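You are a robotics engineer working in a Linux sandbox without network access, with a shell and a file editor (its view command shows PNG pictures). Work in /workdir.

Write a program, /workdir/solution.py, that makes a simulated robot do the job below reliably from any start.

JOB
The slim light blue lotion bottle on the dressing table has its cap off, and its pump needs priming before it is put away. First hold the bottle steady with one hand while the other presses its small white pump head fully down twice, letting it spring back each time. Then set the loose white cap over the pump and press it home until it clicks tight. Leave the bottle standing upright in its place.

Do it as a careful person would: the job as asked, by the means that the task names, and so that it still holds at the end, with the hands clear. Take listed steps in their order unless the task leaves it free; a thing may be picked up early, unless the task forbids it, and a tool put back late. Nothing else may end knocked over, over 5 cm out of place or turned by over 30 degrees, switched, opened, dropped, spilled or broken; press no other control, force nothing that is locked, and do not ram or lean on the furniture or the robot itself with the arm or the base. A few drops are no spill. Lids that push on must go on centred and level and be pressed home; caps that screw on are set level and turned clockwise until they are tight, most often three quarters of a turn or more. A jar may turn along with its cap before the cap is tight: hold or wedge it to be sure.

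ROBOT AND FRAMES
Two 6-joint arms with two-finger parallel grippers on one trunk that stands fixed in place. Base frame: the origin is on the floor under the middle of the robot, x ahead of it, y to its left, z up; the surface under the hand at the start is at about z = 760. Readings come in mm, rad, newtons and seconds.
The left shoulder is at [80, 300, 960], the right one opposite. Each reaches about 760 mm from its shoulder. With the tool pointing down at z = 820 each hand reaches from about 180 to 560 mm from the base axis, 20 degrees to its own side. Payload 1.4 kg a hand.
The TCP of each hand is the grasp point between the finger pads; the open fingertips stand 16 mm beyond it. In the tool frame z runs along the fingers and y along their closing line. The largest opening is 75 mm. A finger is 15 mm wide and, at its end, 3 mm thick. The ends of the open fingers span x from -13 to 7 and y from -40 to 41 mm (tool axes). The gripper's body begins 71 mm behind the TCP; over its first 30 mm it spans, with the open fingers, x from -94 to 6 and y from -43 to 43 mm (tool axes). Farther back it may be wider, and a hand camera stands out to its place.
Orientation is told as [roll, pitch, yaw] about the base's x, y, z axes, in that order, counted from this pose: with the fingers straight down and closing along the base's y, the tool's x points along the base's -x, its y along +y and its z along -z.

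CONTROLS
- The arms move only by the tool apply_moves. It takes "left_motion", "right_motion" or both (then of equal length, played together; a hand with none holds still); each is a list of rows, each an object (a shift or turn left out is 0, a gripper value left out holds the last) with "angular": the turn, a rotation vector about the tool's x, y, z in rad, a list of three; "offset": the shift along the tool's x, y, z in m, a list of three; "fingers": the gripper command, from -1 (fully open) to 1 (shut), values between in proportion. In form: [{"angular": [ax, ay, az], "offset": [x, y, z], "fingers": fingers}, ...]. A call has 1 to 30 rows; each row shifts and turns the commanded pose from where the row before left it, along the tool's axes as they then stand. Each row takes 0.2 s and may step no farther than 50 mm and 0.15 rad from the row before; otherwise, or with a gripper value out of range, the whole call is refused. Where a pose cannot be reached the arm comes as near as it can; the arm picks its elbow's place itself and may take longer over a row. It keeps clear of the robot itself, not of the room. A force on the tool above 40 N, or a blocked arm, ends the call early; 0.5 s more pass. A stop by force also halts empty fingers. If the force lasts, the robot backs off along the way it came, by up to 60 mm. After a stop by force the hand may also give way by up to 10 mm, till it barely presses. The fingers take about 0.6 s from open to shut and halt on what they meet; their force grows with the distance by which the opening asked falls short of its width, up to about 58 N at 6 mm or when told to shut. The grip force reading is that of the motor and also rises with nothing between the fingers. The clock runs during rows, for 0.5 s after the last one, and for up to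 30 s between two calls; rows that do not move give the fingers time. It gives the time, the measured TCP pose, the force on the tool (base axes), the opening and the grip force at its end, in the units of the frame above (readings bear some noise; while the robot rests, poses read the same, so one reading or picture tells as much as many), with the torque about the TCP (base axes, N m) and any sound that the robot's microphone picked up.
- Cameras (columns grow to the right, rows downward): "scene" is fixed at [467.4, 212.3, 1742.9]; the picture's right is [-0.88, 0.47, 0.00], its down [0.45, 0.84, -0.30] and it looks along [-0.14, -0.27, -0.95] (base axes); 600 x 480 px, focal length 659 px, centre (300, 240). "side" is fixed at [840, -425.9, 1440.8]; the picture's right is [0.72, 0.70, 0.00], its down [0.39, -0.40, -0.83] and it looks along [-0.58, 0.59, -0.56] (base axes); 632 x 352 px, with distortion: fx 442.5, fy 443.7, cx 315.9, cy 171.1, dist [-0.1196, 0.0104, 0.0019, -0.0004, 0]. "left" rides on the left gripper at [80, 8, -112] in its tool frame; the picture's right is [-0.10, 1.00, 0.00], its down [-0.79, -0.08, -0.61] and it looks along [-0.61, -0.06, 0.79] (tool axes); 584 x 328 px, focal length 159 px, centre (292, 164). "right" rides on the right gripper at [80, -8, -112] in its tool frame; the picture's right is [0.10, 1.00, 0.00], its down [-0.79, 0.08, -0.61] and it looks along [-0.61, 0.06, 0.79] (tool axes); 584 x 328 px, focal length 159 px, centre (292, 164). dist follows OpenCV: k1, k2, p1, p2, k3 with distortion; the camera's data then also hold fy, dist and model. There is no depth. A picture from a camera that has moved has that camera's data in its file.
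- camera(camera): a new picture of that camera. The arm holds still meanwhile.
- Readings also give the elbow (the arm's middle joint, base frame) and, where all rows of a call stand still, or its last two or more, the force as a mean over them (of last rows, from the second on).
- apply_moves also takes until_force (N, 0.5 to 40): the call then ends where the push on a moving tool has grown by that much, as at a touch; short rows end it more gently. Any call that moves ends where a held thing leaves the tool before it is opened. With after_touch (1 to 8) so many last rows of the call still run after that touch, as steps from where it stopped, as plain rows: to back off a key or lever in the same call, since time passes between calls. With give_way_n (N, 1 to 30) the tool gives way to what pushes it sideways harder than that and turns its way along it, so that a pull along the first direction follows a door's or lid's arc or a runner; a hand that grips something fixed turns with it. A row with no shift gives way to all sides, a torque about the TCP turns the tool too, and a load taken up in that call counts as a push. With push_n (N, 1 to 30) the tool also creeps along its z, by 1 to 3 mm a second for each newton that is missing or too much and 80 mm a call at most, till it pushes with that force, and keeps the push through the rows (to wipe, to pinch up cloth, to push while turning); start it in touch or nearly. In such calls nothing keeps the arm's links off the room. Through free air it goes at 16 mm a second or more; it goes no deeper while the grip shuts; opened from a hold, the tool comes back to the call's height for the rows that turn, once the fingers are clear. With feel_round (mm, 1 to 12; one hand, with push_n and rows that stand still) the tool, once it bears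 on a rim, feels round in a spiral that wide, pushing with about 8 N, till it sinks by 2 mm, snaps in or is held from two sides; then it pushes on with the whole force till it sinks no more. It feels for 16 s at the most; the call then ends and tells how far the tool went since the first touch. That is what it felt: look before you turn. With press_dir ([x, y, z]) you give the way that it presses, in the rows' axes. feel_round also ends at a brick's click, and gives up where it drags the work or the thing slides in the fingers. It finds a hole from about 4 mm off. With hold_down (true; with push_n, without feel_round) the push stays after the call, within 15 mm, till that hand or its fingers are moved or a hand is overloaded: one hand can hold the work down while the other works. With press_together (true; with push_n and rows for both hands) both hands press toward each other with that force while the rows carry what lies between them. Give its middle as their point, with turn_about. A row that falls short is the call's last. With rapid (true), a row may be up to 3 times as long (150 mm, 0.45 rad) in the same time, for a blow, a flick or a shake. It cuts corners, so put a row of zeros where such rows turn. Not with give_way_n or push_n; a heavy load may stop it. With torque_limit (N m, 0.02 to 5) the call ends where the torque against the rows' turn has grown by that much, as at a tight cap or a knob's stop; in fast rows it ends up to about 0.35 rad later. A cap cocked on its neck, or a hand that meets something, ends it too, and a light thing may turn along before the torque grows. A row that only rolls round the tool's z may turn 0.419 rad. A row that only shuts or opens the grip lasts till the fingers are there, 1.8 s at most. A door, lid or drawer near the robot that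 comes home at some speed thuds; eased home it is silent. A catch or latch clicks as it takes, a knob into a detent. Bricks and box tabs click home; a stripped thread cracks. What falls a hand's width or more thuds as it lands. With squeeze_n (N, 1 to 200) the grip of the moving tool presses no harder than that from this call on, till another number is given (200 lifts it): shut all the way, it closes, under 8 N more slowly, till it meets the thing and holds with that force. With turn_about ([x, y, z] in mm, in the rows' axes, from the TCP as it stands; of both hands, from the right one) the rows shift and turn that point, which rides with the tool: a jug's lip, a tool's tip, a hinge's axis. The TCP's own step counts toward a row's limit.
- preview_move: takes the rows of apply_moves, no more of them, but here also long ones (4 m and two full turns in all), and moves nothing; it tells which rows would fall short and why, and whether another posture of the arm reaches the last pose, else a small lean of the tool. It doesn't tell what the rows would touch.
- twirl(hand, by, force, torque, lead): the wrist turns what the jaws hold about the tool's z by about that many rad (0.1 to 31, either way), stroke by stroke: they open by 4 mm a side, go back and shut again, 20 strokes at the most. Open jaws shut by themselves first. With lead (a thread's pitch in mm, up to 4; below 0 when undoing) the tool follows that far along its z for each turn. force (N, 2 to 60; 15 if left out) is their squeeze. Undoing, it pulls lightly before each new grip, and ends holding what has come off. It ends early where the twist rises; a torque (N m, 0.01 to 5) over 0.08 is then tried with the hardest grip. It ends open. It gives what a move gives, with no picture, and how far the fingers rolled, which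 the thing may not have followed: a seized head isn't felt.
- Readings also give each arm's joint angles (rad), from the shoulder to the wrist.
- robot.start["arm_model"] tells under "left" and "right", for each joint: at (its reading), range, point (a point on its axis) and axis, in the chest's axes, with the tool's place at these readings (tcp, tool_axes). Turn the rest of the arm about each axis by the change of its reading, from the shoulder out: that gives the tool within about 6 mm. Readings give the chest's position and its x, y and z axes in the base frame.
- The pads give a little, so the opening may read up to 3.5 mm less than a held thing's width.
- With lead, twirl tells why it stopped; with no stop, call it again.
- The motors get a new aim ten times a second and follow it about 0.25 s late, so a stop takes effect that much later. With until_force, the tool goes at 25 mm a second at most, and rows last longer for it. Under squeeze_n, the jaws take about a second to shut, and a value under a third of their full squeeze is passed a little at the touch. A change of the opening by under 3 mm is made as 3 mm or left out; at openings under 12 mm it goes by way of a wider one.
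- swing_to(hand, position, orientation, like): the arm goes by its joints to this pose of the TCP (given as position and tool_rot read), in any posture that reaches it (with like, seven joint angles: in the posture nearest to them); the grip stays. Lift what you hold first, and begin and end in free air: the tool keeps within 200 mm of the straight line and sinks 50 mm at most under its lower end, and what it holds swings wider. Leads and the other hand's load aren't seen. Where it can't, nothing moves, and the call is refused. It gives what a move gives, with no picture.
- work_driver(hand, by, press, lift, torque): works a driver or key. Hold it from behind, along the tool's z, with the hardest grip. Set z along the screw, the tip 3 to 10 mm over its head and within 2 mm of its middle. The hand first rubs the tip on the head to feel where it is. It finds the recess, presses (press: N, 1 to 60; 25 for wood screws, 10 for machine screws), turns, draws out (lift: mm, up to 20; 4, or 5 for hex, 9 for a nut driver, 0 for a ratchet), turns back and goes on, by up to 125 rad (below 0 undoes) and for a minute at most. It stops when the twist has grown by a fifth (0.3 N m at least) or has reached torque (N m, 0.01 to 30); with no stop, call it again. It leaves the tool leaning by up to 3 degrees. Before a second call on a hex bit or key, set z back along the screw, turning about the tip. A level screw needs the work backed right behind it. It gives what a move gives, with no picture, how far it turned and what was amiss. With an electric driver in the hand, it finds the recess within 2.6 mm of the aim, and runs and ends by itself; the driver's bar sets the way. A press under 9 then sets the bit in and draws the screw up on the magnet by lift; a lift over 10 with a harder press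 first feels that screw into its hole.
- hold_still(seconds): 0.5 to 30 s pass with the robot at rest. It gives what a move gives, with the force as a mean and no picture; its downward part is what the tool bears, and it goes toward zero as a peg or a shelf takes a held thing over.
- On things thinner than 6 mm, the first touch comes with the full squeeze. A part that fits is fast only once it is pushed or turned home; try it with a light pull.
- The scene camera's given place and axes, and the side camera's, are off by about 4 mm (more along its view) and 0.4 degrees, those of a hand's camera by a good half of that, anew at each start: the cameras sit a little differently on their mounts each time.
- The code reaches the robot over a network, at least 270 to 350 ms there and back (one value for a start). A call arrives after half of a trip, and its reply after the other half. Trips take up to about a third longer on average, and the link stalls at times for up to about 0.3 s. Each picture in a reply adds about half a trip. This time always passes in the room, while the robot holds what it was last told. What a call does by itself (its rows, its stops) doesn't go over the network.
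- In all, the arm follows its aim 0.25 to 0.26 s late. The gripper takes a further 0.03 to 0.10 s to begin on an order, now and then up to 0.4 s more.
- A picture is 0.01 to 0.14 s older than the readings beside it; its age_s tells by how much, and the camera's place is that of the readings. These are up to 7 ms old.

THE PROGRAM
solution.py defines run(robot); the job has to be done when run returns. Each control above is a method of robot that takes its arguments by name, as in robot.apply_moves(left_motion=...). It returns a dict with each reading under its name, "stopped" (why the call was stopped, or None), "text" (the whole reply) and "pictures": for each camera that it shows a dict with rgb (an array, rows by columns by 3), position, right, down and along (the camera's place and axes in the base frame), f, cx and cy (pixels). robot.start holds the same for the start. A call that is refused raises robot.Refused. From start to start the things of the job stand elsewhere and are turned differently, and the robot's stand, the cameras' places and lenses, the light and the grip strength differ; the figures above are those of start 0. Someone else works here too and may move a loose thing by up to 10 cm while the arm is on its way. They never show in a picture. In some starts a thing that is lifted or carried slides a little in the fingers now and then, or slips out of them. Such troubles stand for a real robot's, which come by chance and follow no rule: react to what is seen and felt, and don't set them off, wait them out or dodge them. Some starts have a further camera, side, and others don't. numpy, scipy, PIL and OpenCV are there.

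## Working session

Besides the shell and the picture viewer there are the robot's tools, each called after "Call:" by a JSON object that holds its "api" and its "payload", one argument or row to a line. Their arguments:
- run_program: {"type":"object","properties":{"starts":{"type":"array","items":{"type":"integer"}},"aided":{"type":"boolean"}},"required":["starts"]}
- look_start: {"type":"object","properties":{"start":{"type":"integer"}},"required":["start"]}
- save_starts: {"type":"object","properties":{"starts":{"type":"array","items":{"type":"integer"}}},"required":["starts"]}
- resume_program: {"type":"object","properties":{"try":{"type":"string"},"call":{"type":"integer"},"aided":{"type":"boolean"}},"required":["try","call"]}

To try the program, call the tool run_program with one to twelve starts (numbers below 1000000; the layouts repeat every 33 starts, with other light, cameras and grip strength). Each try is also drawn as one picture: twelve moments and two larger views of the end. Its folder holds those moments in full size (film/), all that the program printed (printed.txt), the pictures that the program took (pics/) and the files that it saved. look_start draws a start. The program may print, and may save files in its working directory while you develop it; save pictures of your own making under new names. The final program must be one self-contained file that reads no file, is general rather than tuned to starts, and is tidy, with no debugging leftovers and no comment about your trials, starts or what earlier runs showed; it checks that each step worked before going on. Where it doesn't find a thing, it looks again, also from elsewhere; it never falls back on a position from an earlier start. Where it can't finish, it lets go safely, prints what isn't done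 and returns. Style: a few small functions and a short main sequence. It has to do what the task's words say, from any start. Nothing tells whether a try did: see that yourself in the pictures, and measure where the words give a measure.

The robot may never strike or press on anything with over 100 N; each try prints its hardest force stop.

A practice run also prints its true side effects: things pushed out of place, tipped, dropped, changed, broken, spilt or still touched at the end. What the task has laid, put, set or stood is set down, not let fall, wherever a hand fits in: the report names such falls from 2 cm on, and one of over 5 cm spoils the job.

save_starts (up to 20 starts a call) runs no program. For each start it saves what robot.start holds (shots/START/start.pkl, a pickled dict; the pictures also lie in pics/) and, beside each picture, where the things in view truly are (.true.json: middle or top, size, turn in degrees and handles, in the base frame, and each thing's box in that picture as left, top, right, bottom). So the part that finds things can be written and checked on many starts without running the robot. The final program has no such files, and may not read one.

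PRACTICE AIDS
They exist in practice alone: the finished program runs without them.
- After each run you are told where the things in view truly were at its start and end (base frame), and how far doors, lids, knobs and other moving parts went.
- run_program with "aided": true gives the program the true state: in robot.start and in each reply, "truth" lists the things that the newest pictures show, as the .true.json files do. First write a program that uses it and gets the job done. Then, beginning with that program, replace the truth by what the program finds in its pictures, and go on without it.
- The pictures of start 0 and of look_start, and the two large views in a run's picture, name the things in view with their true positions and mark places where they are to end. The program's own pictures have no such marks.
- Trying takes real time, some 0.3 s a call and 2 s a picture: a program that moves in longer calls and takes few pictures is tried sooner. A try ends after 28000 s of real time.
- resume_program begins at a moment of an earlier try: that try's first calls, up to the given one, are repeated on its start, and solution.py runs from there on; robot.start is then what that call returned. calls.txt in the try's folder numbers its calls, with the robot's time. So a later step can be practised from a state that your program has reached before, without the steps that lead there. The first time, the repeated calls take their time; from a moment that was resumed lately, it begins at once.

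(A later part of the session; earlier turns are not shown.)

View /tmp/m.png

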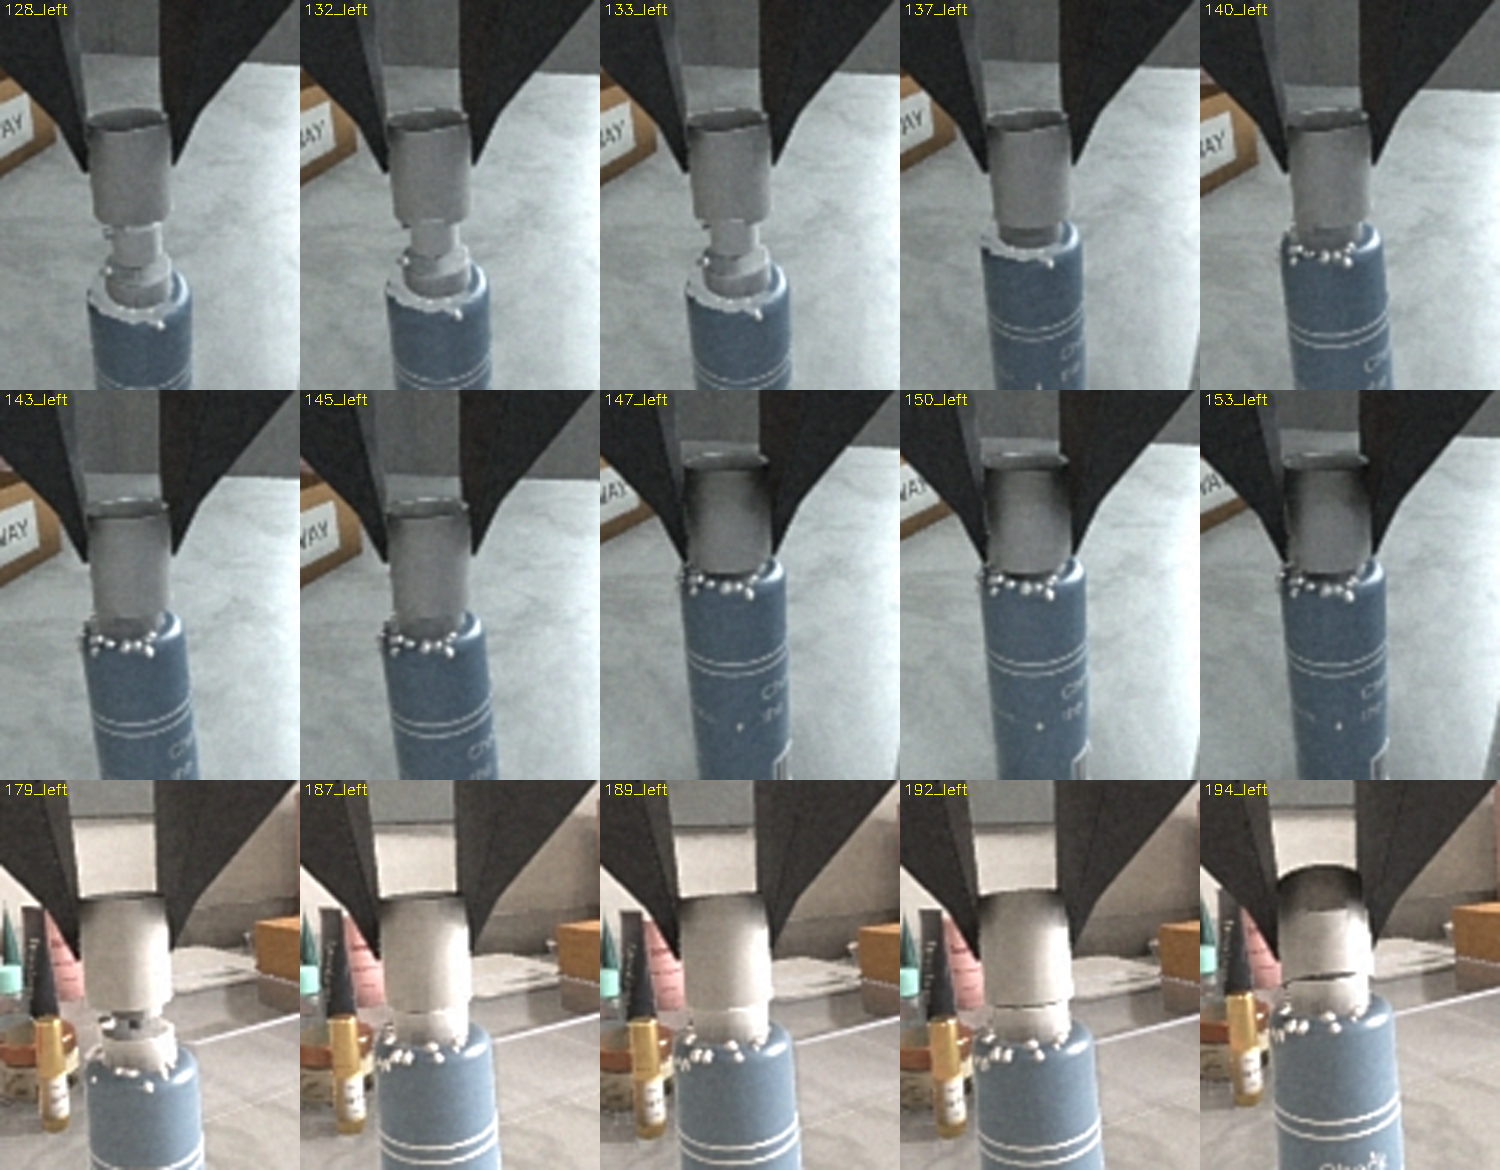

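```bash
cd /workdir && ls && cat mk.sh lg.sh last.sh && cat src/a_head.py src/b_vision.py
```

```text
dev
last.sh
lg.sh
mk.sh
pics
runs
shots
solution.py
src
start0
summ.py
#!/bin/bash
# usage: mk.sh files... (after head, vision, arm)
cd /workdir; cat src/a_head.py dev/dbg.py src/b_vision.py src/c_arm.py "$@" > solution.py; python3 -c "import ast;ast.parse(open('solution.py').read())"
#!/bin/bash
# usage: lg.sh run [grep pattern]
cd /workdir; grep -E "${2:-.}" runs/$1/log.txt | sed 's/  */ /g; s/\[ /[/g; s/ \]/]/g' | cut -c1-200
#!/bin/bash
cd /workdir; d=$(ls -d runs/* | tail -1); cat $d/log.txt | sed 's/  */ /g; s/\[ /[/g; s/ \]/]/g' | cut -c1-${1:-300}; python3 dev/show.py $d
"""Prime the pump of the lotion bottle twice, then put its cap on.

Lengths are in mm, forces in N, angles in rad unless named otherwise.
"""
from collections import namedtuple

import cv2
import numpy as np
from scipy import ndimage
from scipy.spatial.transform import Rotation

UP = np.array([0.0, 0.0, 1.0])
TABLE_Z = 760.0


class Trouble(Exception):
    """A step did not work."""


def unit(v):
    return v / np.linalg.norm(v, axis=-1, keepdims=True)


def turn(rotvec):
    return cv2.Rodrigues(np.asarray(rotvec, float))[0]


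def rotvec(matrix):
    return Rotation.from_matrix(matrix).as_rotvec()


def heading(azimuth):
    return np.array([np.cos(azimuth), np.sin(azimuth), 0.0])


def grid(*axes):
    return np.stack(np.meshgrid(*axes, indexing="ij"), -1).reshape(-1, len(axes))


def span(half, step):
    return np.arange(-(half // step), half // step + 1) * step


# ---------------------------------------------------------------- seeing

# A round thing is told by its lines (kind, radius, height, second height or edge rounding,
# 1 if it borders the blue body) and by the solids that hide them (radius, from, to).
Shape = namedtuple("Shape", "middle lines solids")
BOTTLE = Shape(70, [
    ("side", 16.6, 5, 100, 1), ("foot", 16.6, 0, 3.5, 1), ("top", 16.6, 107, 4, 1),
    ("front", 10.6, 107.2, 0, 1), ("side", 10.6, 109, 115, 0),
    ("ring", 16.6, 83.8, 0, 0), ("ring", 16.6, 80, 0, 0), ("ring", 16.6, 15.4, 0, 0),
], [(15.8, 2, 105.5), (10, 105, 116.5), (6.8, 116, 132)])
HEAD = Shape(127, [
    ("side", 7.5, 122, 131, 0), ("top", 7.5, 133, 1, 0), ("front", 7.5, 120.4, 0, 0),
], BOTTLE.solids)
CAP = Shape(15, [
    ("side", 12.5, 2, 28, 0), ("foot", 12.5, 0, 0, 0), ("top", 12.5, 30, 1, 0), ("brim", 12.3, 29.8, 0, 0),
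], [(11.5, 1, 29)])
Fit = namedtuple("Fit", "foot axis support")


class View:
    """A picture as brightness and blueness, with the pose of its camera."""

    def __init__(self, picture, shift=0):
        self.picture = dict(picture, position=np.add(picture["position"], shift))  #D
        self.eye = np.add(picture["position"], shift)
        self.axes = np.array([picture["right"], picture["down"], picture["along"]], float)
        self.f = picture["f"]
        self.centre = np.array([picture["cx"], picture["cy"]]) - 0.5
        log = np.log(picture["rgb"].astype(np.float32) + 15)
        self.light = log.mean(2)
        over_red, over_green = (tint - np.median(tint) for tint in (log[..., 2] - log[..., i] for i in (0, 1)))
        self.blue = np.minimum(over_red, 3 * over_green + 0.05)

    def project(self, points):
        local = (points - self.eye) @ self.axes.T
        return local[..., :2] / np.maximum(local[..., 2:], 1) * self.f + self.centre

    def shows(self, pixels):
        return ((pixels > 3) & (pixels < np.array(self.light.shape[::-1]) - 4)).all(-1)


def sample(image, pixels):
    return ndimage.map_coordinates(image, [pixels[..., 1], pixels[..., 0]], order=1, mode="nearest")


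def line_points(line, eye):
    """Points and outward normals of one line, in a frame whose x-z plane holds the eye."""
    kind, radius, z, extra, _ = line
    if kind == "side":
        c = min(radius / eye[0], 0.5)
        where = grid([-1, 1], np.linspace(z, extra, int((extra - z) / 2) + 1))
        normals = np.c_[np.full(len(where), c), where[:, 0] * np.sqrt(1 - c * c), np.zeros(len(where))]
        return radius * normals + where[:, 1:] * UP, normals
    outward = -1 if kind == "foot" else 1
    behind = kind in ("top", "foot") and outward * (eye[2] - z) > 0
    angles = np.linspace(-1.3, 1.3, 4 * round(radius / 3.5)) + np.pi * behind
    radial = np.c_[np.cos(angles), np.sin(angles), 0 * angles]
    core = (radius - extra) * radial + (z - outward * extra) * UP
    normals = unit(np.cross(core - eye, np.cross(UP, radial)))
    normals *= np.sign(normals[:, 2:] * outward)
    return core + extra * normals, normals


def outline(view, shape, foot, axis):
    """The visible points of a shape's lines, their normals and the line that each belongs to."""
    height = (view.eye - foot) @ axis
    toward = view.eye - foot - height * axis
    eye = np.array([np.linalg.norm(toward), 0, height])
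    frame = np.array([unit(toward), np.cross(axis, unit(toward)), axis])
    parts = [line_points(line, eye) for line in shape.lines]
    points, normals = (np.vstack(column) for column in zip(*parts))
    owner = np.repeat(np.arange(len(parts)), [len(part[0]) for part in parts])
    rays = points + np.linspace(1, 45, 23)[:, None, None] * unit(eye - points)
    seen = np.ones(len(points), bool)
    for radius, low, high in shape.solids:
        inside = (np.hypot(rays[..., 0], rays[..., 1]) < radius) & (rays[..., 2] > low) & (rays[..., 2] < high)
        seen &= ~inside.any(0)
    return foot + points[seen] @ frame, normals[seen] @ frame, owner[seen]


def blue_contrast(view, points, normals, owner, shifts):
    """For each shift, how much bluer it is within the bottle's outline than around it."""
    colour = np.array([line[4] for line in BOTTLE.lines])[owner]
    blue = cv2.GaussianBlur(np.clip(view.blue, 0, 0.22), (0, 0), 0.7)
    score = np.zeros(len(shifts))
    for pick, weight in (((owner == 0) & (np.arange(len(owner)) % 4 == 0), 0.6), ((owner > 0) & (colour != 0), 0.4)):
        step = 3.5 * normals[pick]
        inner, outer = (view.project(shifts[:, None] + points[pick] + s * step) for s in (-1, 1))
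        valid = view.shows(inner) & view.shows(outer)
        gain = (sample(blue, inner) - sample(blue, outer)) * valid
        score += weight * gain.sum(1) / np.maximum(valid.sum(1), 0.5 * pick.sum() + 1)
    return score / 0.22


def edge_contrast(view, points, normals, owner, shifts):
    """For each shift, how well edges run along the outline, with nothing but plain shades beside it."""
    light = cv2.GaussianBlur(view.light, (0, 0), 0.8)
    dx, dy = (cv2.Sobel(light, cv2.CV_32F, *order, scale=1 / 8) for order in ((1, 0), (0, 1)))
    damp = np.hypot(dx, dy) + 0.012
    across = unit(normals @ view.axes[:2].T)
    pixels = view.project(shifts[:, None] + points)
    dx, dy = sample(dx / damp, pixels), sample(dy / damp, pixels)
    along = np.abs(dx * across[:, 1] - dy * across[:, 0])
    return ((np.abs(dx * across[:, 0] + dy * across[:, 1]) - along) * view.shows(pixels)).mean(1)


def find_edges(view, pixels, across, is_ring, reach):
    """How far from each pixel the nearest strong edge (or thin bright ring) lies, and how clear it is."""
    steps = np.arange(-reach - 1, reach + 1.01, 0.25)
    probes = (pixels[:, None, None] + steps[:, None, None] * across[:, None, None]
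              + np.array([[-1], [0], [1]]) * (across[:, ::-1] * [1, -1])[:, None, None])
    light, blue = sample(view.light, probes).mean(2), sample(view.blue, probes).mean(2)

    def slope(profile, order):
        return ndimage.gaussian_filter1d(profile, 2.4, order=order, mode="nearest") * 4 ** order

    strength = np.where(is_ring[:, None], np.maximum(-slope(light - light.mean(1, keepdims=True), 2), 0),
                        np.hypot(slope(light, 1), 1.5 * slope(blue, 1)))
    before, here, after, steps = strength[:, :-2], strength[:, 1:-1], strength[:, 2:], steps[1:-1]
    peaks = (here >= before) & (here > after) & (np.abs(steps) <= reach)
    best = np.arange(len(pixels)), (peaks * np.sqrt(here) * np.exp(-0.5 * (steps / reach) ** 2)).argmax(1)
    bend = np.minimum(before[best] - 2 * here[best] + after[best], -1e-9)
    offset = steps[best[1]] + np.clip(0.125 * (before[best] - after[best]) / bend, -0.25, 0.25)
    return offset, peaks[best] * here[best] / (here[best] + 0.02)


def refine(view, shape, foot, axis, lean_doubt, reaches=(3, 2, 1.5, 1.5, 1.2)):
    """Fit the place and the lean of a round thing to the edges near its outline."""
    prior_axis, stiffness = axis, np.diag(np.r_[[1 / 30] * 3, [1 / lean_doubt] * 2]) ** 2
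    rings = np.array([line[0] == "ring" for line in shape.lines])
    for reach in reaches:
        points, normals, owner = outline(view, shape, foot, axis)
        pixels, across = view.project(points), unit(normals @ view.axes[:2].T)
        offset, weight = find_edges(view, pixels, across, rings[owner], reach)
        shown = view.shows(pixels)
        middle = foot + shape.middle * axis
        leans = unit(np.cross(axis, [[1, 0, 0], [0, 1, 0]]))
        motions = [*np.eye(3), *(np.cross(lean, points - middle) for lean in leans)]
        slopes = np.stack([((view.project(points + 1e-3 * m) - pixels) * across).sum(1) * 1e3 for m in motions], 1)
        prior, change = np.r_[0, 0, 0, leans @ np.cross(axis, prior_axis)], np.zeros(5)
        for _ in range(8):
            trust = shown * weight / (1 + ((offset - slopes @ change) / max(0.3, reach / 4)) ** 2) / 0.6 ** 2
            change = np.linalg.solve(slopes.T @ (trust[:, None] * slopes) + stiffness,
                                     slopes.T @ (trust * offset) + stiffness @ prior)
        axis = turn(change[3:] @ leans) @ axis
        foot = middle + change[:3] - shape.middle * axis
    agree = shown & (np.abs(offset - slopes @ change) < 0.5) & (weight > 0.3)
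    return Fit(foot, axis, agree.sum() / max(shown.sum(), len(shown) / 2))


def find(view, shape, guess, doubt, lean_doubt):
    """Find a thing within doubt mm of a guess in a hand's picture; None if it is not there."""
    ray = unit(guess.foot + shape.middle * guess.axis - view.eye)
    side = unit(np.cross(ray, guess.axis))
    contrast, steps = (blue_contrast, (2.5, 4, 10)) if shape is BOTTLE else (edge_contrast, (1.2, 1.2, 8))
    shifts = grid(*(span(doubt, step) for step in steps)) @ [side, np.cross(side, ray), ray]
    found = []
    for roll in span(2 * lean_doubt, 0.06):
        axis = turn(roll * ray) @ guess.axis
        foot = guess.foot + shape.middle * (guess.axis - axis)
        scores = contrast(view, *outline(view, shape, foot, axis), shifts)
        found.append((scores.max(), foot + shifts[scores.argmax()], axis))
    score, foot, axis = max(found, key=lambda item: item[0])
    fit = max((refine(view, shape, foot + depth * ray, axis, lean_doubt) for depth in (0, -6, 6)),
              key=lambda fit: fit.support)
    KEEP(picture=view.picture, shape='bottle' if shape is BOTTLE else 'cap', guess=tuple(guess), doubt=doubt, lean_doubt=lean_doubt, fit=tuple(fit), truth=view.truth, score=score)  #D
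    DBG("find", "bottle" if shape is BOTTLE else "cap", round(score, 2), round(fit.support, 2), "moved", fit.foot - guess.foot, "->", fit.foot, np.degrees(fit.axis[:2]))  #D
    return fit if score > 0.25 and fit.support > 0.4 else None


def scan(view, shape, contrast, step):
    """The best places for an upright thing on the table, as (score, foot), best first."""
    shifts = grid(span(40, step), span(40, step), [0])
    tiles = grid(np.arange(320, 720, 80), span(320, 80), [TABLE_Z])
    scores = [contrast(view, *outline(view, shape, tile, UP), shifts) for tile in tiles]
    return sorted(((score.max(), tile + shifts[score.argmax()]) for score, tile in zip(scores, tiles)),
                  key=lambda item: -item[0])


def mount_error(view, pose):
    """How far a hand's camera truly sits from its given place (tool axes), told by the open fingertips."""
    tips = pose.p + np.array([[5.4, -39.5, 14.7], [5.4, 39.5, 14.7]]) @ pose.R.T
    around, offsets = grid(span(10, 0.25), span(10, 0.25)), []
    for pixel in view.project(tips):
        shade = np.exp(sample(view.light, pixel + around))
        finger = around[shade < np.percentile(shade, [4, 70]).mean()]
        end = np.percentile(finger[:, 1], 1)
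        offsets += [finger[finger[:, 1] < end + 3, 0].mean(), end]
    slopes = np.stack([(view.project(tips - axis) - view.project(tips)).ravel() for axis in pose.R.T], 1)
    return np.clip(np.linalg.lstsq(slopes, offsets, rcond=None)[0], -7, 7)
```

```bash
cd /workdir && cat src/c_arm.py src/d_plan.py
```

```text
# ---------------------------------------------------------------- moving

Pose = namedtuple("Pose", "p R")
FINGERS_DOWN = np.diag([-1.0, 1.0, -1.0])
JOINTS = [0, 1, 3, 4, 5, 6]
STIFFNESS = np.array([80, 80, 80, 10, 10, 10]) * 1e3    # N mm per rad
STICKING = np.array([2.5, 10, 5, 3, 2, 3]) * 1e-3       # how far a joint trails its command


def twist(start, end):
    return np.r_[end.p - start.p, rotvec(end.R @ start.R.T)]


def moved(pose, by):
    return Pose(pose.p + by[:3], turn(by[3:]) @ pose.R)


class Arm:
    """One arm: its kinematics, its commanded pose (aim) and its last readings."""

    def __init__(self, robot, side):
        self.robot, self.side, self.sign = robot, side, 1 if side == "left" else -1
        model, chest = robot.start["arm_model"][side], robot.start["chest position"]
        self.zero, self.limits, self.axes, self.points = (
            np.array(model[key], float)[JOINTS] for key in ("at", "range", "axis", "point"))
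        self.points += chest
        self.flange = Pose(np.add(model["tcp"], chest), np.transpose(model["tool_axes"]))
        self.read(robot.start)
        self.aim, self.sag, self.snapped = self.pose, np.zeros(6), False
        self.mount = mount_error(View(robot.start["pictures"][side]), self.pose)
        DBG("mount", side, self.mount)  #D

    def read(self, reply):
        self.reply = reply  #D
        rotation = Rotation.from_euler("xyz", reply[self.side + "_tool_rot"]).as_matrix()
        self.pose = Pose(np.array(reply[self.side + "_position"], float), rotation @ FINGERS_DOWN)
        self.angles = np.array(reply[self.side + "_joint angles"])[JOINTS]
        self.force = np.array(reply[self.side + "_wrist_force"])
        self.width = reply[self.side + "_width"]

    def chain(self, angles):
        """The tool's pose and Jacobian at these joint angles."""
        p, R, axes, points = np.zeros(3), np.eye(3), [], []
        for axis, point, angle in zip(self.axes, self.points, angles - self.zero):
            axes.append(R @ axis)
            points.append(R @ point + p)
            step = turn(axis * angle)
            p, R = p + R @ (point - step @ point), R @ step
        tool = Pose(R @ self.flange.p + p, R @ self.flange.R)
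        return tool, np.hstack([np.cross(axes, tool.p - points), axes]).T

    def solve(self, goal):
        """Joint angles for a pose; None if it is out of reach."""
        angles = self.zero
        for _ in range(20):
            tool, jacobian = self.chain(angles)
            step = np.linalg.solve(jacobian, twist(tool, goal))
            if np.abs(step).max() < 1e-4:
                return angles
            angles = np.clip(angles + step / max(1, 2 * np.abs(step).max()), *self.limits.T)
        return None

    def reaches(self, goal, push=0):
        """Whether the arm can take a pose and push down there, with some reach to spare."""
        angles = self.solve(Pose(goal.p + 15 * unit(goal.p - self.points[1]), goal.R))
        if angles is None:
            return False
        pushing = angles - push * self.chain(angles)[1][2] / STIFFNESS
        return all((np.abs(each - self.limits.mean(1)) < np.ptp(self.limits, axis=1) / 2 - 0.08).all()
                   for each in (angles, pushing))

    def play(self, aim, pace=30, still=0, opening=None, **options):
        """Take the aim straight to a new one, by pace mm a row at most."""
        change = twist(self.aim, aim)
        count = int(max(np.linalg.norm(change[:3]), 250 * np.linalg.norm(change[3:])) // pace) + 1
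        rows = []
        for k in range(count):
            axes = moved(self.aim, change * k / count).R
            rows.append({"offset": list(change[:3] @ axes / count / 1000), "angular": list(change[3:] @ axes / count)})
        rows += [{} for _ in range(still)]
        if opening is not None:
            rows[0]["fingers"] = 1 - opening / 37.5
        for first in range(0, len(rows), 30):
            reply = self.robot.apply_moves(**{self.side + "_motion": rows[first:first + 30]}, **options)
            self.read(reply)
            if heard(reply): DBG("   TEXT", heard(reply))  #D
            self.snapped |= "snap" in reply["text"] or "click" in reply["text"]
            if reply["stopped"]:
                self.aim = self.pose
                raise Trouble(f"the {self.side} hand was {reply['stopped']}")
        self.aim = aim

    def go(self, goal, within=np.inf, pace=30, push=np.zeros(3), **options):
        """Move to a pose, leading each joint by its friction and by what it yields under the push."""
        angles = self.solve(goal)
        if angles is None:
            raise Trouble(f"the {self.side} hand cannot reach its place")
        tool, jacobian = self.chain(angles)
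        for _ in range(5):
            way = np.linalg.solve(jacobian, twist(self.pose, goal))
            lead = self.sag + STICKING * np.clip(way / 0.002, -1, 1) + push @ jacobian[:3] / STIFFNESS
            self.play(moved(goal, twist(tool, self.chain(angles + lead)[0])), pace, **options)
            error = twist(self.pose, goal)
            DBG("go", self.side, goal.p, "err", error[:3], "F", self.force, "w", self.width, "t", self.reply["t"])  #D
            if within < np.inf:
                self.sag += 0.4 * np.clip(np.linalg.solve(jacobian, error), -0.01, 0.01)
            if np.linalg.norm(error[:3]) < within:
                return

    def fingers(self, opening, squeeze=20):
        self.play(self.aim, still=5, opening=opening, squeeze_n=squeeze)
        DBG("fingers", self.side, opening, self.width)  #D

    def look(self):
        reply = self.robot.camera(camera=self.side)
        view = View(reply["pictures"][self.side], self.pose.R @ self.mount)
        view.truth = reply.get("truth"); DBG("   truth", state(view.truth)) if view.truth else None  #D
        return view


# ---------------------------------------------------------------- choosing postures

# A way leads a point of the tool (tip) to a thing along an azimuth. Its stations tell the hand's
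# outward tilt, the tip's height over the thing's foot, how far back the tip is, and how far from
# the last estimate the thing may appear there.
Way = namedtuple("Way", "arm azimuth tip stations")
Station = namedtuple("Station", "tilt height back doubt")
TCP, FINGER_END = np.zeros(3), np.array([5.5, 0, 15.0])
LOOKOUT = Station(np.radians(42), 190, 90, 40)
HARDEST_PUSH = 34


def holding_way(arm, azimuth):
    tilt = np.radians(78)
    return Way(arm, azimuth, TCP, [LOOKOUT, Station(tilt, 112, 60, 20), Station(tilt, 90, 22, 10), Station(tilt, 86, 5, 5)])


def pressing_way(arm, azimuth, tilt):
    return Way(arm, azimuth, FINGER_END, [LOOKOUT, Station(tilt, 155, 40, 20), Station(tilt, 141, 0, 6)])


def picking_way(arm, azimuth, tilt):
    return Way(arm, azimuth, TCP, [Station(tilt, 180, 110, 25), Station(tilt, 65, 40, 12), Station(tilt, 38, 8, 8),
                                   Station(tilt, 27, 0, 4)])


def capping_way(arm, azimuth, tilt, rim):
    return Way(arm, azimuth, rim, [Station(tilt, 175, 90, 40), Station(tilt, 155, 35, 15), Station(tilt, 141, 0, 5)])


def stance(way, thing, station):
    lean = turn(np.cross(UP, thing.axis))
    R = lean @ turn(way.azimuth * UP) @ turn([0, -station.tilt, 0]) @ FINGERS_DOWN
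    return Pose(thing.foot + lean @ (station.height * UP - station.back * heading(way.azimuth)) - R @ way.tip, R)


def hand_points():
    """Points on the partly open fingers, the gripper's body and the camera, in the tool's frame."""
    z, across, outward, side = grid(np.linspace(16, -50, 12), np.linspace(0, 1, 12), [0, 0.5, 1], [-1, 1]).T
    x = 8 + across * (np.interp(z, [-50, -32, 16], [-94, -50, -6]) - 8)
    y = side * (12 + outward * np.interp(z, [-50, 16], [37, 16]))
    return np.vstack([np.c_[x, y, z], grid(np.linspace(-90, 6, 9), span(45, 9), [-71]),
                      grid(np.arange(0, 101, 10), span(18, 18), [-120])])


def clearance(way, thing, shape, other):
    """How near the hand comes, on its way to a thing, to another one."""
    corners = np.array([(pose.p + hand_points() @ pose.R.T) for pose in (stance(way, thing, s) for s in way.stations)])
    points = corners[:-1] + np.linspace(0, 1, 6)[:, None, None, None] * np.diff(corners, axis=0) - other.foot
    return min(np.hypot(np.maximum(np.hypot(points[..., 0], points[..., 1]) - radius, 0),
                        np.maximum(points[..., 2] - top, 0)).min() for radius, _, top in shape.solids)


def passable(way, thing, push=0):
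    poses = [stance(way, thing, station) for station in way.stations]
    return way.arm.reaches(poses[-1], push) and all(way.arm.reaches(pose) for pose in poses[:-1])


def swerve(way, thing):
    """By how many degrees a way's azimuth differs from that of the straight arm."""
    x, y, _ = thing.foot - way.arm.points[0]
    return abs(np.degrees(way.azimuth - np.arctan2(y, x)))


def cheapest(options, cost, works, what):
    for option in sorted(options, key=cost):
        if works(option):
            return option
    raise Trouble(f"there is no way to reach {what}")


def plan_priming(arms, bottle, cap):
    """Ways for the holding and the pressing hand, from sides far enough apart."""
    def cost(pair):
        return sum(swerve(way, bottle) ** 2 for way in pair) / 100 + np.degrees(pair[1].stations[-1].tilt)

    holding = [holding_way(arm, -arm.sign * np.radians(azimuth)) for arm in arms for azimuth in range(20, 101, 5)]
    holding = [way for way in holding if clearance(way, bottle, CAP, cap) > 20 and passable(way, bottle)]
    pairs = [(way, pressing_way(arm, way.azimuth - arm.sign * np.radians(apart), np.radians(tilt)))
             for way in holding for arm in arms if arm is not way.arm for apart in (120, 135) for tilt in range(28, 61, 4)]
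    return cheapest(pairs, cost, lambda pair: passable(pair[1], bottle, HARDEST_PUSH), "the bottle with both hands")


def plan_capping(arm, tilt, rim, bottle):
    ways = [capping_way(arm, azimuth, tilt, rim) for azimuth in np.radians(span(100, 10))]
    return cheapest(ways, lambda way: swerve(way, bottle), lambda way: passable(way, bottle, HARDEST_PUSH), "the pump")


def plan_picking(arms, bottle, cap):
    """A way to the cap that keeps clear of the bottle, with a tilt that the hand can keep over the pump."""
    def cost(way):
        room = clearance(way, cap, BOTTLE, bottle)
        return abs(np.degrees(way.stations[-1].tilt) - 36) + 0.2 * swerve(way, cap) + 2 * max(25 - room, 0) + 100 * (room < 10)

    def works(way):
        x, y, _ = bottle.foot - way.arm.points[0]
        later = capping_way(way.arm, np.arctan2(y, x), way.stations[-1].tilt, np.array([16, 0, 22]))
        return passable(way, cap) and passable(later, bottle, HARDEST_PUSH) and way.arm.reaches(stance(way, bottle, LOOKOUT))

    ways = [picking_way(arm, azimuth, tilt) for arm in arms
            for azimuth in np.radians(span(130, 10)) for tilt in np.radians(range(30, 61, 6))]
    return cheapest(ways, cost, works, "the cap")
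```

```bash
cd /workdir && cat src/e_job.py dev/dbg.py dev/show.py dev/common.py
```

```text
# ---------------------------------------------------------------- the job

class Job:
    """What is known and what is done so far."""

    def __init__(self, robot):
        self.robot = robot
        self.arms = [Arm(robot, side) for side in ("left", "right")]
        self.bottle = self.cap = None
        self.strokes = 0


def survey(job):
    """Find the bottle and the cap with the scene camera."""
    reply = job.robot.camera(camera="scene")
    view = View(reply["pictures"]["scene"])
    score, foot = scan(view, BOTTLE, blue_contrast, 3)[0]
    DBG("survey bottle", round(score, 2), foot, state(reply.get("truth", [])))  #D
    if score < 0.38:
        raise Trouble("the bottle is not to be seen")
    job.bottle = Fit(foot, UP, score)
    bottle = view.project(foot + np.arange(0, 140, 10)[:, None] * UP)
    for score, foot in scan(view, CAP, edge_contrast, 1.5):
        if score > 0.55 and np.linalg.norm(bottle - view.project(foot + 20 * UP), axis=1).min() > 0.02 * view.f:
            job.cap = Fit(foot, UP, score)
            DBG("survey cap", round(score, 2), foot)  #D
            return
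    raise Trouble("the cap is not to be seen")


def park(arm):
    if arm.pose.p[2] < TABLE_Z + 170:
        arm.go(Pose(np.r_[arm.pose.p[:2], TABLE_Z + 185], arm.pose.R))
    rotation = turn(-0.3 * arm.sign * UP) @ turn([0, -0.6, 0]) @ FINGERS_DOWN
    arm.go(Pose(np.array([370, 350 * arm.sign, TABLE_Z + 210]), rotation))


def sight(arm, shape, guess, doubt):
    lean_doubt = 0.015 + doubt / 900 if shape is BOTTLE else 0.002
    thing = find(arm.look(), shape, guess, doubt, lean_doubt)
    if thing is None:
        raise Trouble(f"the {'bottle' if shape is BOTTLE else 'cap'} is not where it was")
    return thing


def approach(way, shape, thing):
    """Go from station to station, looking at the thing from each. Returns where the arm finds it."""
    for station in way.stations + way.stations[-1:] * 3:
        goal = stance(way, thing, station)
        if np.linalg.norm(goal.p - way.arm.pose.p) > 1.5:
            way.arm.go(goal, within=station.doubt / 4, pace=min(station.doubt + 5, 30))
            thing = sight(way.arm, shape, thing, station.doubt)
    return thing


def leave(way, thing):
    for station in way.stations[-2::-1]:
        way.arm.go(stance(way, thing, station), pace=20)
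    park(way.arm)


def prime(job):
    survey(job)
    holding, pressing = plan_priming(job.arms, job.bottle, job.cap)
    holder, presser = holding.arm, pressing.arm
    DBG("PLAN hold", holder.side, np.degrees(np.array([holding.azimuth, pressing.azimuth, pressing.stations[-1].tilt])))  #D
    held = approach(holding, BOTTLE, job.bottle)
    holder.fingers(0, squeeze=30)
    if not 28 < holder.width < 37:
        raise Trouble("the bottle is not in the hand")
    held = sight(holder, BOTTLE, held, 5)
    presser.fingers(0)
    bottle = approach(pressing, BOTTLE, job.bottle)
    above = pressing.stations[-1]
    def probe(tag):  #D
        nonlocal held, bottle  #D
        holder.read(presser.reply)  #D
        held = sight(holder, BOTTLE, held, 3); b = sight(presser, BOTTLE, bottle, 10)  #D
        tip = presser.pose.p + presser.pose.R @ FINGER_END - b.foot  #D
        DBG("PROBE", tag, "tip", tip - (tip @ b.axis) * b.axis, round(tip @ b.axis, 1), "F", presser.force)  #D
    probe(0)  #D
    while job.strokes < 2:
        touch = stance(pressing, bottle, above._replace(height=131))
        presser.go(touch, pace=5)
        for push in (12, 20, 30) if job.strokes == 0 else (30,):
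            presser.go(touch, pace=10, push=-push * bottle.axis, still=2)
            probe(push)  #D
        presser.go(stance(pressing, bottle, above), pace=15)
        probe(0)  #D
        job.strokes += 1
        bottle = approach(pressing._replace(stations=[above]), BOTTLE, sight(presser, BOTTLE, bottle, 6))
    leave(pressing, bottle)
    holder.fingers(75)
    leave(holding, held)


def cap_in_hand(arm, view, grip):
    """Where the cap's rim and axis are in the tool's frame."""
    guess = Fit(arm.pose.p + arm.pose.R @ grip.foot, arm.pose.R @ grip.axis, 1)
    cap = find(view, CAP, guess, 8, 0.03) if 21 < arm.width < 28 else None
    if cap is None:
        raise Trouble("the cap is not in the hand")
    DBG("grip", (cap.foot - arm.pose.p) @ arm.pose.R, np.degrees(np.arctan2(-cap.axis @ arm.pose.R[:, 0], -cap.axis @ arm.pose.R[:, 2])).round(1))  #D
    return Fit((cap.foot - arm.pose.p) @ arm.pose.R, cap.axis @ arm.pose.R, cap.support)


def pick_cap(job):
    survey(job)
    way = plan_picking(job.arms, job.bottle, job.cap)
    arm = way.arm
    DBG("PLAN pick", arm.side, np.degrees(np.array([way.azimuth, way.stations[-1].tilt])))  #D
    arm.fingers(50)
    arm.go(stance(way, job.bottle, LOOKOUT))
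    bottle = sight(arm, BOTTLE, job.bottle, LOOKOUT.doubt)
    offset = turn(np.cross(UP, bottle.axis)) @ (job.cap.foot - job.bottle.foot)
    cap = approach(way, CAP, bottle._replace(foot=bottle.foot + offset))
    arm.fingers(0)
    grip = Fit((cap.foot - arm.pose.p) @ arm.pose.R, cap.axis @ arm.pose.R, 1)
    arm.go(stance(way, cap, way.stations[-1]._replace(height=195)))
    return arm, cap_in_hand(arm, arm.look(), grip), bottle


def put_cap_on(job):
    arm, grip, bottle = pick_cap(job)
    tilt = np.arctan2(-grip.axis[0], -grip.axis[2])
    way = plan_capping(arm, tilt, grip.foot, job.bottle)
    DBG("PLAN cap", np.degrees(np.array([way.azimuth, tilt])))  #D
    bottle = approach(way, BOTTLE, bottle)
    arm.snapped = False
    def measure():
        nonlocal bottle, grip, way
        view = arm.look()
        bottle = find(view, BOTTLE, bottle, 5, 0.02)
        grip = cap_in_hand(arm, view, grip)
        way = way._replace(tip=grip.foot)
        rim = arm.pose.p + arm.pose.R @ grip.foot - bottle.foot
        DBG("RIM", rim - (rim @ bottle.axis) * bottle.axis, round(rim @ bottle.axis, 1))  #D
        return rim @ bottle.axis
    level = way.stations[-1]
    measure()
    for shift in (0, 1.5, -1.5, 3, -3):
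        arm.go(stance(way, bottle, level._replace(height=123, back=shift)), within=1.2, pace=5)
        measure()
        arm.go(stance(way, bottle, level._replace(height=121, back=shift)), within=1, pace=5)
        touch = stance(way, bottle, level._replace(height=107, back=shift))
        for push in (0, 6, 12, 20, 30):
            arm.go(touch, pace=6, push=-push * bottle.axis, still=2)
            DBG("PUSH", shift, push, arm.snapped); arm.look()  #D
            if arm.snapped:
                break
        for _ in range(2):
            arm.play(arm.pose, pace=10)
        DBG("relaxed", arm.force)  #D
        measure()
        if arm.snapped:
            break
    arm.fingers(55)
    arm.look()  #D
    leave(way, bottle)


def run(robot):
    job = Job(robot)
    try:
        for arm in job.arms:
            park(arm)
        prime(job)
        put_cap_on(job)
    except Trouble as trouble:
        print("Not done:", trouble)
    DBG("END", state(robot.camera(camera="scene").get("truth", [])))  #D
import pickle
np.set_printoptions(precision=1, suppress=True, linewidth=250)
def DBG(*a):
    with open('log.txt', 'a') as f: print(*a, file=f)
def KEEP(**k):
    with open('keep.pkl', 'ab') as f: pickle.dump(k, f)
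def tr(r, n): return [t for t in r['truth'] if t['name'] == n][0]
def state(truth):
    d = {t['name']: t for t in truth}; o = []
    for n, k in (('face lotion bottle', 'B'), ('face lotion bottle pump', 'P'), ('face lotion bottle cap', 'C')):
        if n in d: o.append(f"{k} {[round(x) for x in d[n]['centre']]} " + (f"now {d[n]['now']}" if 'now' in d[n] else f"tilt {d[n].get('tilt')}"))
    return ' | '.join(o)
def heard(reply):
    return [l for l in reply['text'].split('\n') if not l.startswith(('left', 'right', 'chest', 't:'))]
# usage: show.py rundir [indices] : draws the kept fits
import sys,pickle
exec(open('/workdir/src/a_head.py').read()+open('/workdir/src/b_vision.py').read())
def records(d):
    out=[]
    with open(d+'/keep.pkl','rb') as f:
        while True:
            try: out.append(pickle.load(f))
            except EOFError: return out
def tile(pic,items,label='',size=300,Z=None):
    v=View(pic);P=[v.project(outline(v,sh,f[0],f[1])[0]) for sh,f in items];A=np.vstack(P)
    A=A[v.shows(A)] if v.shows(A).any() else A
    c=(A.min(0)+A.max(0))/2;half=max((A.max(0)-A.min(0)).max()*0.62,25);z=size/2/half
    sg=-1 if pic['rgb'].shape[0]<340 else 1
    M=np.array([[sg*z,0,size/2-sg*z*c[0]],[0,sg*z,size/2-sg*z*c[1]]])
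    im=cv2.warpAffine(np.ascontiguousarray(pic['rgb'][...,::-1]),M,(size,size),flags=cv2.INTER_CUBIC)
    for p in np.vstack(P): cv2.circle(im,tuple(np.round(M@np.r_[p,1]).astype(int)),0,(0,0,255),-1)
    cv2.putText(im,label,(3,13),0,0.45,(0,255,255),1);return im
def sheet(ims,out,cols=5):
    ims=ims+[ims[0]*0]*(-len(ims)%cols);cv2.imwrite(out,np.vstack([np.hstack(ims[i:i+cols]) for i in range(0,len(ims),cols)]))
if __name__=='__main__':
    R=[r for r in records(sys.argv[1]) if 'fit' in r];idx=list(map(int,sys.argv[2:])) or range(len(R))
    sheet([tile(R[i]['picture'],[(BOTTLE if R[i]['shape']=='bottle' else CAP,R[i]['fit'])],f"{i} {R[i]['fit'][2]:.2f}") for i in idx],'/tmp/m.png')
import pickle,json,glob,numpy as np,cv2
from scipy.spatial.transform import Rotation as Rot
from scipy.optimize import least_squares
def load(s):
    d=pickle.load(open(f'/workdir/shots/{s}/start.pkl','rb'))
    d['true']={c:json.load(open(f'/workdir/shots/{s}/pics/000_{c}.true.json'))['things'] for c in d['pictures']}
    return d
def truth(d,name):
    for c in d['true']:
        for t in d['true'][c]:
            if t['name']==name: return t
def fk(m,q):
    R=np.eye(3);p=np.zeros(3)
    for i in range(7):
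        a=np.array(m['axis'][i],float)
        if not a.any(): continue
        Ri=Rot.from_rotvec(a/np.linalg.norm(a)*(q[i]-m['at'][i])).as_matrix()
        c=np.array(m['point'][i])
        p=p+R@(c-Ri@c);R=R@Ri
    return R@np.array(m['tcp'])+p+[0,0,960],R@np.array(m['tool_axes']).T
def toolR(az,th):
    return Rot.from_euler('xyz',[0,-th,az]).as_matrix()@np.diag([-1,1,-1.])
def ik(m,p,R):
    idx=[0,1,3,4,5,6];q0=np.array(m['at']);rg=np.array(m['range'])[idx]
    def f(x):
        q=q0.copy();q[idx]=x;pp,RR=fk(m,q)
        return np.r_[pp-p,200*Rot.from_matrix(RR@R.T).as_rotvec()]
    r=least_squares(f,q0[idx],bounds=(rg[:,0],rg[:,1]))
    return r.x,np.linalg.norm(r.fun)
```

```bash
cd /workdir && ls runs && ./lg.sh 012_start2 'PLAN|RIM|PUSH|grip|relaxed|TEXT|END|go .*|truth' | tail -60
```

```text
003_start0
004_start1
004_start2
004_start3
005_start2
006_start0
006_start10
007_start0
008_start1
008_start7
009_start1
010_start1
011_start3
012_start0
012_start2
012_start5
012_start7
 truth B [366, -144, 818] tilt 0 | P [366, -144, 886] now -0.0 | C [440, 50, 775] tilt 0
go left [353.9 109.5 959.9] err [-0.7 0.5 -4.] F [2.8 -3.1 1.2] w 51.2 t 112.9
 truth B [366, -144, 818] tilt 0 | P [366, -144, 886] now -0.0 | C [440, 50, 775] tilt 0
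go left [412.2 87.6 819.6] err [-0.2 -0.1 1.5] F [-5.5 2.4 1.2] w 51.2 t 116.5
 truth B [366, -144, 818] tilt 0 | P [366, -144, 886] now -0.0 | C [440, 50, 775] tilt 0
go left [440. 56.6 791.3] err [1.7 -1.9 0.9] F [-4.8 5.7 1.6] w 51.2 t 118.6
go left [440. 56.6 791.3] err [0.8 -1.5 0.8] F [-2.3 1.7 1.5] w 51.2 t 119.6
 truth B [366, -144, 818] tilt 0 | P [366, -144, 886] now -0.0 | C [440, 50, 775] tilt 0
go left [441.7 51.3 786.4] err [-0.5 0.3 -1.3] F [-0.4 2.1 2.9] w 51.2 t 121.3
go left [441.7 51.3 786.4] err [-0.3 0.7 -0.3] F [-1.3 1.6 1.3] w 51.2 t 122.3
 truth B [366, -144, 818] tilt 0 | P [366, -144, 886] now -0.0 | C [440, 50, 775] tilt 0
go left [444.8 49. 784.6] err [0.2 -0.3 0.9] F [-3. 3.1 1.5] w 51.2 t 123.8
 truth B [366, -144, 818] tilt 0 | P [366, -144, 886] now -0.0 | C [440, 50, 775] tilt 0
go left [443.3 49.8 785.6] err [-0.3 0.5 1.1] F [3.7 -1.9 -2.5] w 51.2 t 125.3
go left [443.3 49.8 785.6] err [-0.4 -0.1 -0.2] F [-0.4 1.1 -2.5] w 51.2 t 126.3
 truth B [366, -144, 818] tilt 0 | P [366, -144, 886] now -0.0 | C [440, 50, 775] tilt 0
go left [445.1 49.1 784.9] err [-0.1 0.1 -1.7] F [-3.2 1.9 1.5] w 51.2 t 128.1
go left [445.1 49.1 784.9] err [0.6 -0. 0.2] F [-2.5 3.5 -0.7] w 51.2 t 129.1
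 truth B [366, -144, 818] tilt 0 | P [366, -144, 886] now -0.0 | C [440, 50, 775] tilt 0
go left [440.1 36.6 950.2] err [-0.9 1.7 0.1] F [0. 2.7 -3.2] w 24.4 t 135.4
 truth B [366, -144, 818] tilt 0 | P [366, -144, 886] now -0.0 | C [435, 33, 939] tilt 0
grip [17.5 -0.8 17.3] 34.1
PLAN cap [-60. 34.1]
go left [332.6 -68.7 966.3] err [-1.4 1.4 -1.1] F [2.2 -1.9 0.5] w 24.4 t 137.9
 truth B [366, -144, 818] tilt 0 | P [366, -144, 886] now -0.0 | C [323, -73, 954] tilt 4
go left [367.1 -124.1 929.7] err [0.1 -1.2 -0.8] F [-1.3 1.1 0.4] w 24.4 t 140.2
 truth B [366, -144, 818] tilt 0 | P [366, -144, 886] now -0.0 | C [358, -123, 916] tilt 6
go left [379. -152.7 920.3] err [-0.1 0.2 -0.8] F [-5. 8.7 -3.2] w 24.4 t 142.6
 truth B [366, -144, 818] tilt 0 | P [366, -144, 886] now -0.0 | C [371, -152, 906] tilt 5
go left [376.9 -150.2 920.3] err [0. -1.2 1.8] F [7.3 -9.5 1.6] w 24.4 t 144.3
go left [376.9 -150.2 920.3] err [-0.2 0.1 1.3] F [0.9 -0.1 -0.5] w 24.4 t 145.3
go left [376.9 -150.2 920.3] err [-0.2 0.1 0.9] F [2.4 -3.5 -0.5] w 24.4 t 146.4
 truth B [366, -144, 818] tilt 0 | P [366, -144, 886] now -0.0 | C [369, -150, 904] tilt 4
 truth B [366, -144, 818] tilt 0 | P [366, -144, 886] now -0.0 | C [369, -150, 904] tilt 4
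grip [14.6 -0.9 25.5] 35.8
RIM [3.7 -6.4 -0.1] 135.0
go left [374.1 -143.1 907.6] err [0.1 -0.7 1.] F [-0.7 1. -0.7] w 24.4 t 149.0
go left [374.1 -143.1 907.6] err [0.9 -0.1 0.7] F [-0.8 0.4 0.3] w 24.4 t 150.3
 truth B [366, -144, 818] tilt 0 | P [366, -144, 886] now -0.0 | C [364, -143, 892] tilt 3
grip [14.9 -0.4 25.2] 37.3
RIM [-0.4 0.3 -0.] 121.4
go left [373.7 -143. 906.6] err [-0.3 0.7 0.1] F [-1.7 1.8 -1.1] w 24.4 t 152.0
go left [374.4 -142.4 892.6] err [-5.4 8. -13.3] F [1.4 -2.1 3.5] w 24.4 t 154.3
PUSH 0 0 False
 truth B [370, -148, 819] tilt 5 | P [373, -152, 887] now -0.0 | C [371, -152, 892] tilt 0
go left [374.4 -142.4 892.6] err [-6.3 5. -11.2] F [-0.5 1.8 8.6] w 24.4 t 157.6
PUSH 0 6 False
 truth B [370, -146, 819] tilt 4 | P [375, -148, 887] now -0.0 | C [373, -148, 891] tilt 2
go left [374.4 -142.4 892.6] err [-4.7 4.4 -9.6] F [0. 0.7 13.1] w 24.4 t 160.7
PUSH 0 12 False
 truth B [370, -146, 819] tilt 4 | P [375, -149, 887] now -0.0 | C [373, -149, 891] tilt 2
go left [374.4 -142.4 892.6] err [-0.1 -6.5 11.7] F [0.1 -1.2 18.2] w 24.4 t 164.9
PUSH 0 20 False
 truth B [368, -141, 818] tilt 0 | P [368, -141, 886] now -0.0 | C [368, -140, 886] tilt 1
go left [374.4 -142.4 892.6] err [1.2 -9.6 18.] F [1.5 -2. 24.8] w 24.4 t 168.4
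PUSH 0 30 False
 truth B [368, -140, 818] tilt 0 | P [368, -140, 886] now -0.0 | C [368, -140, 886] tilt 1
relaxed [1.3 -1.4 -0.2]
 truth B [366, -135, 818] tilt 0 | P [366, -135, 886] now -0.0 | C [366, -135, 886] tilt 1
END B [366, -135, 818] tilt 0 | P [366, -135, 886] now -0.0 | C [366, -135, 886] tilt 1
```

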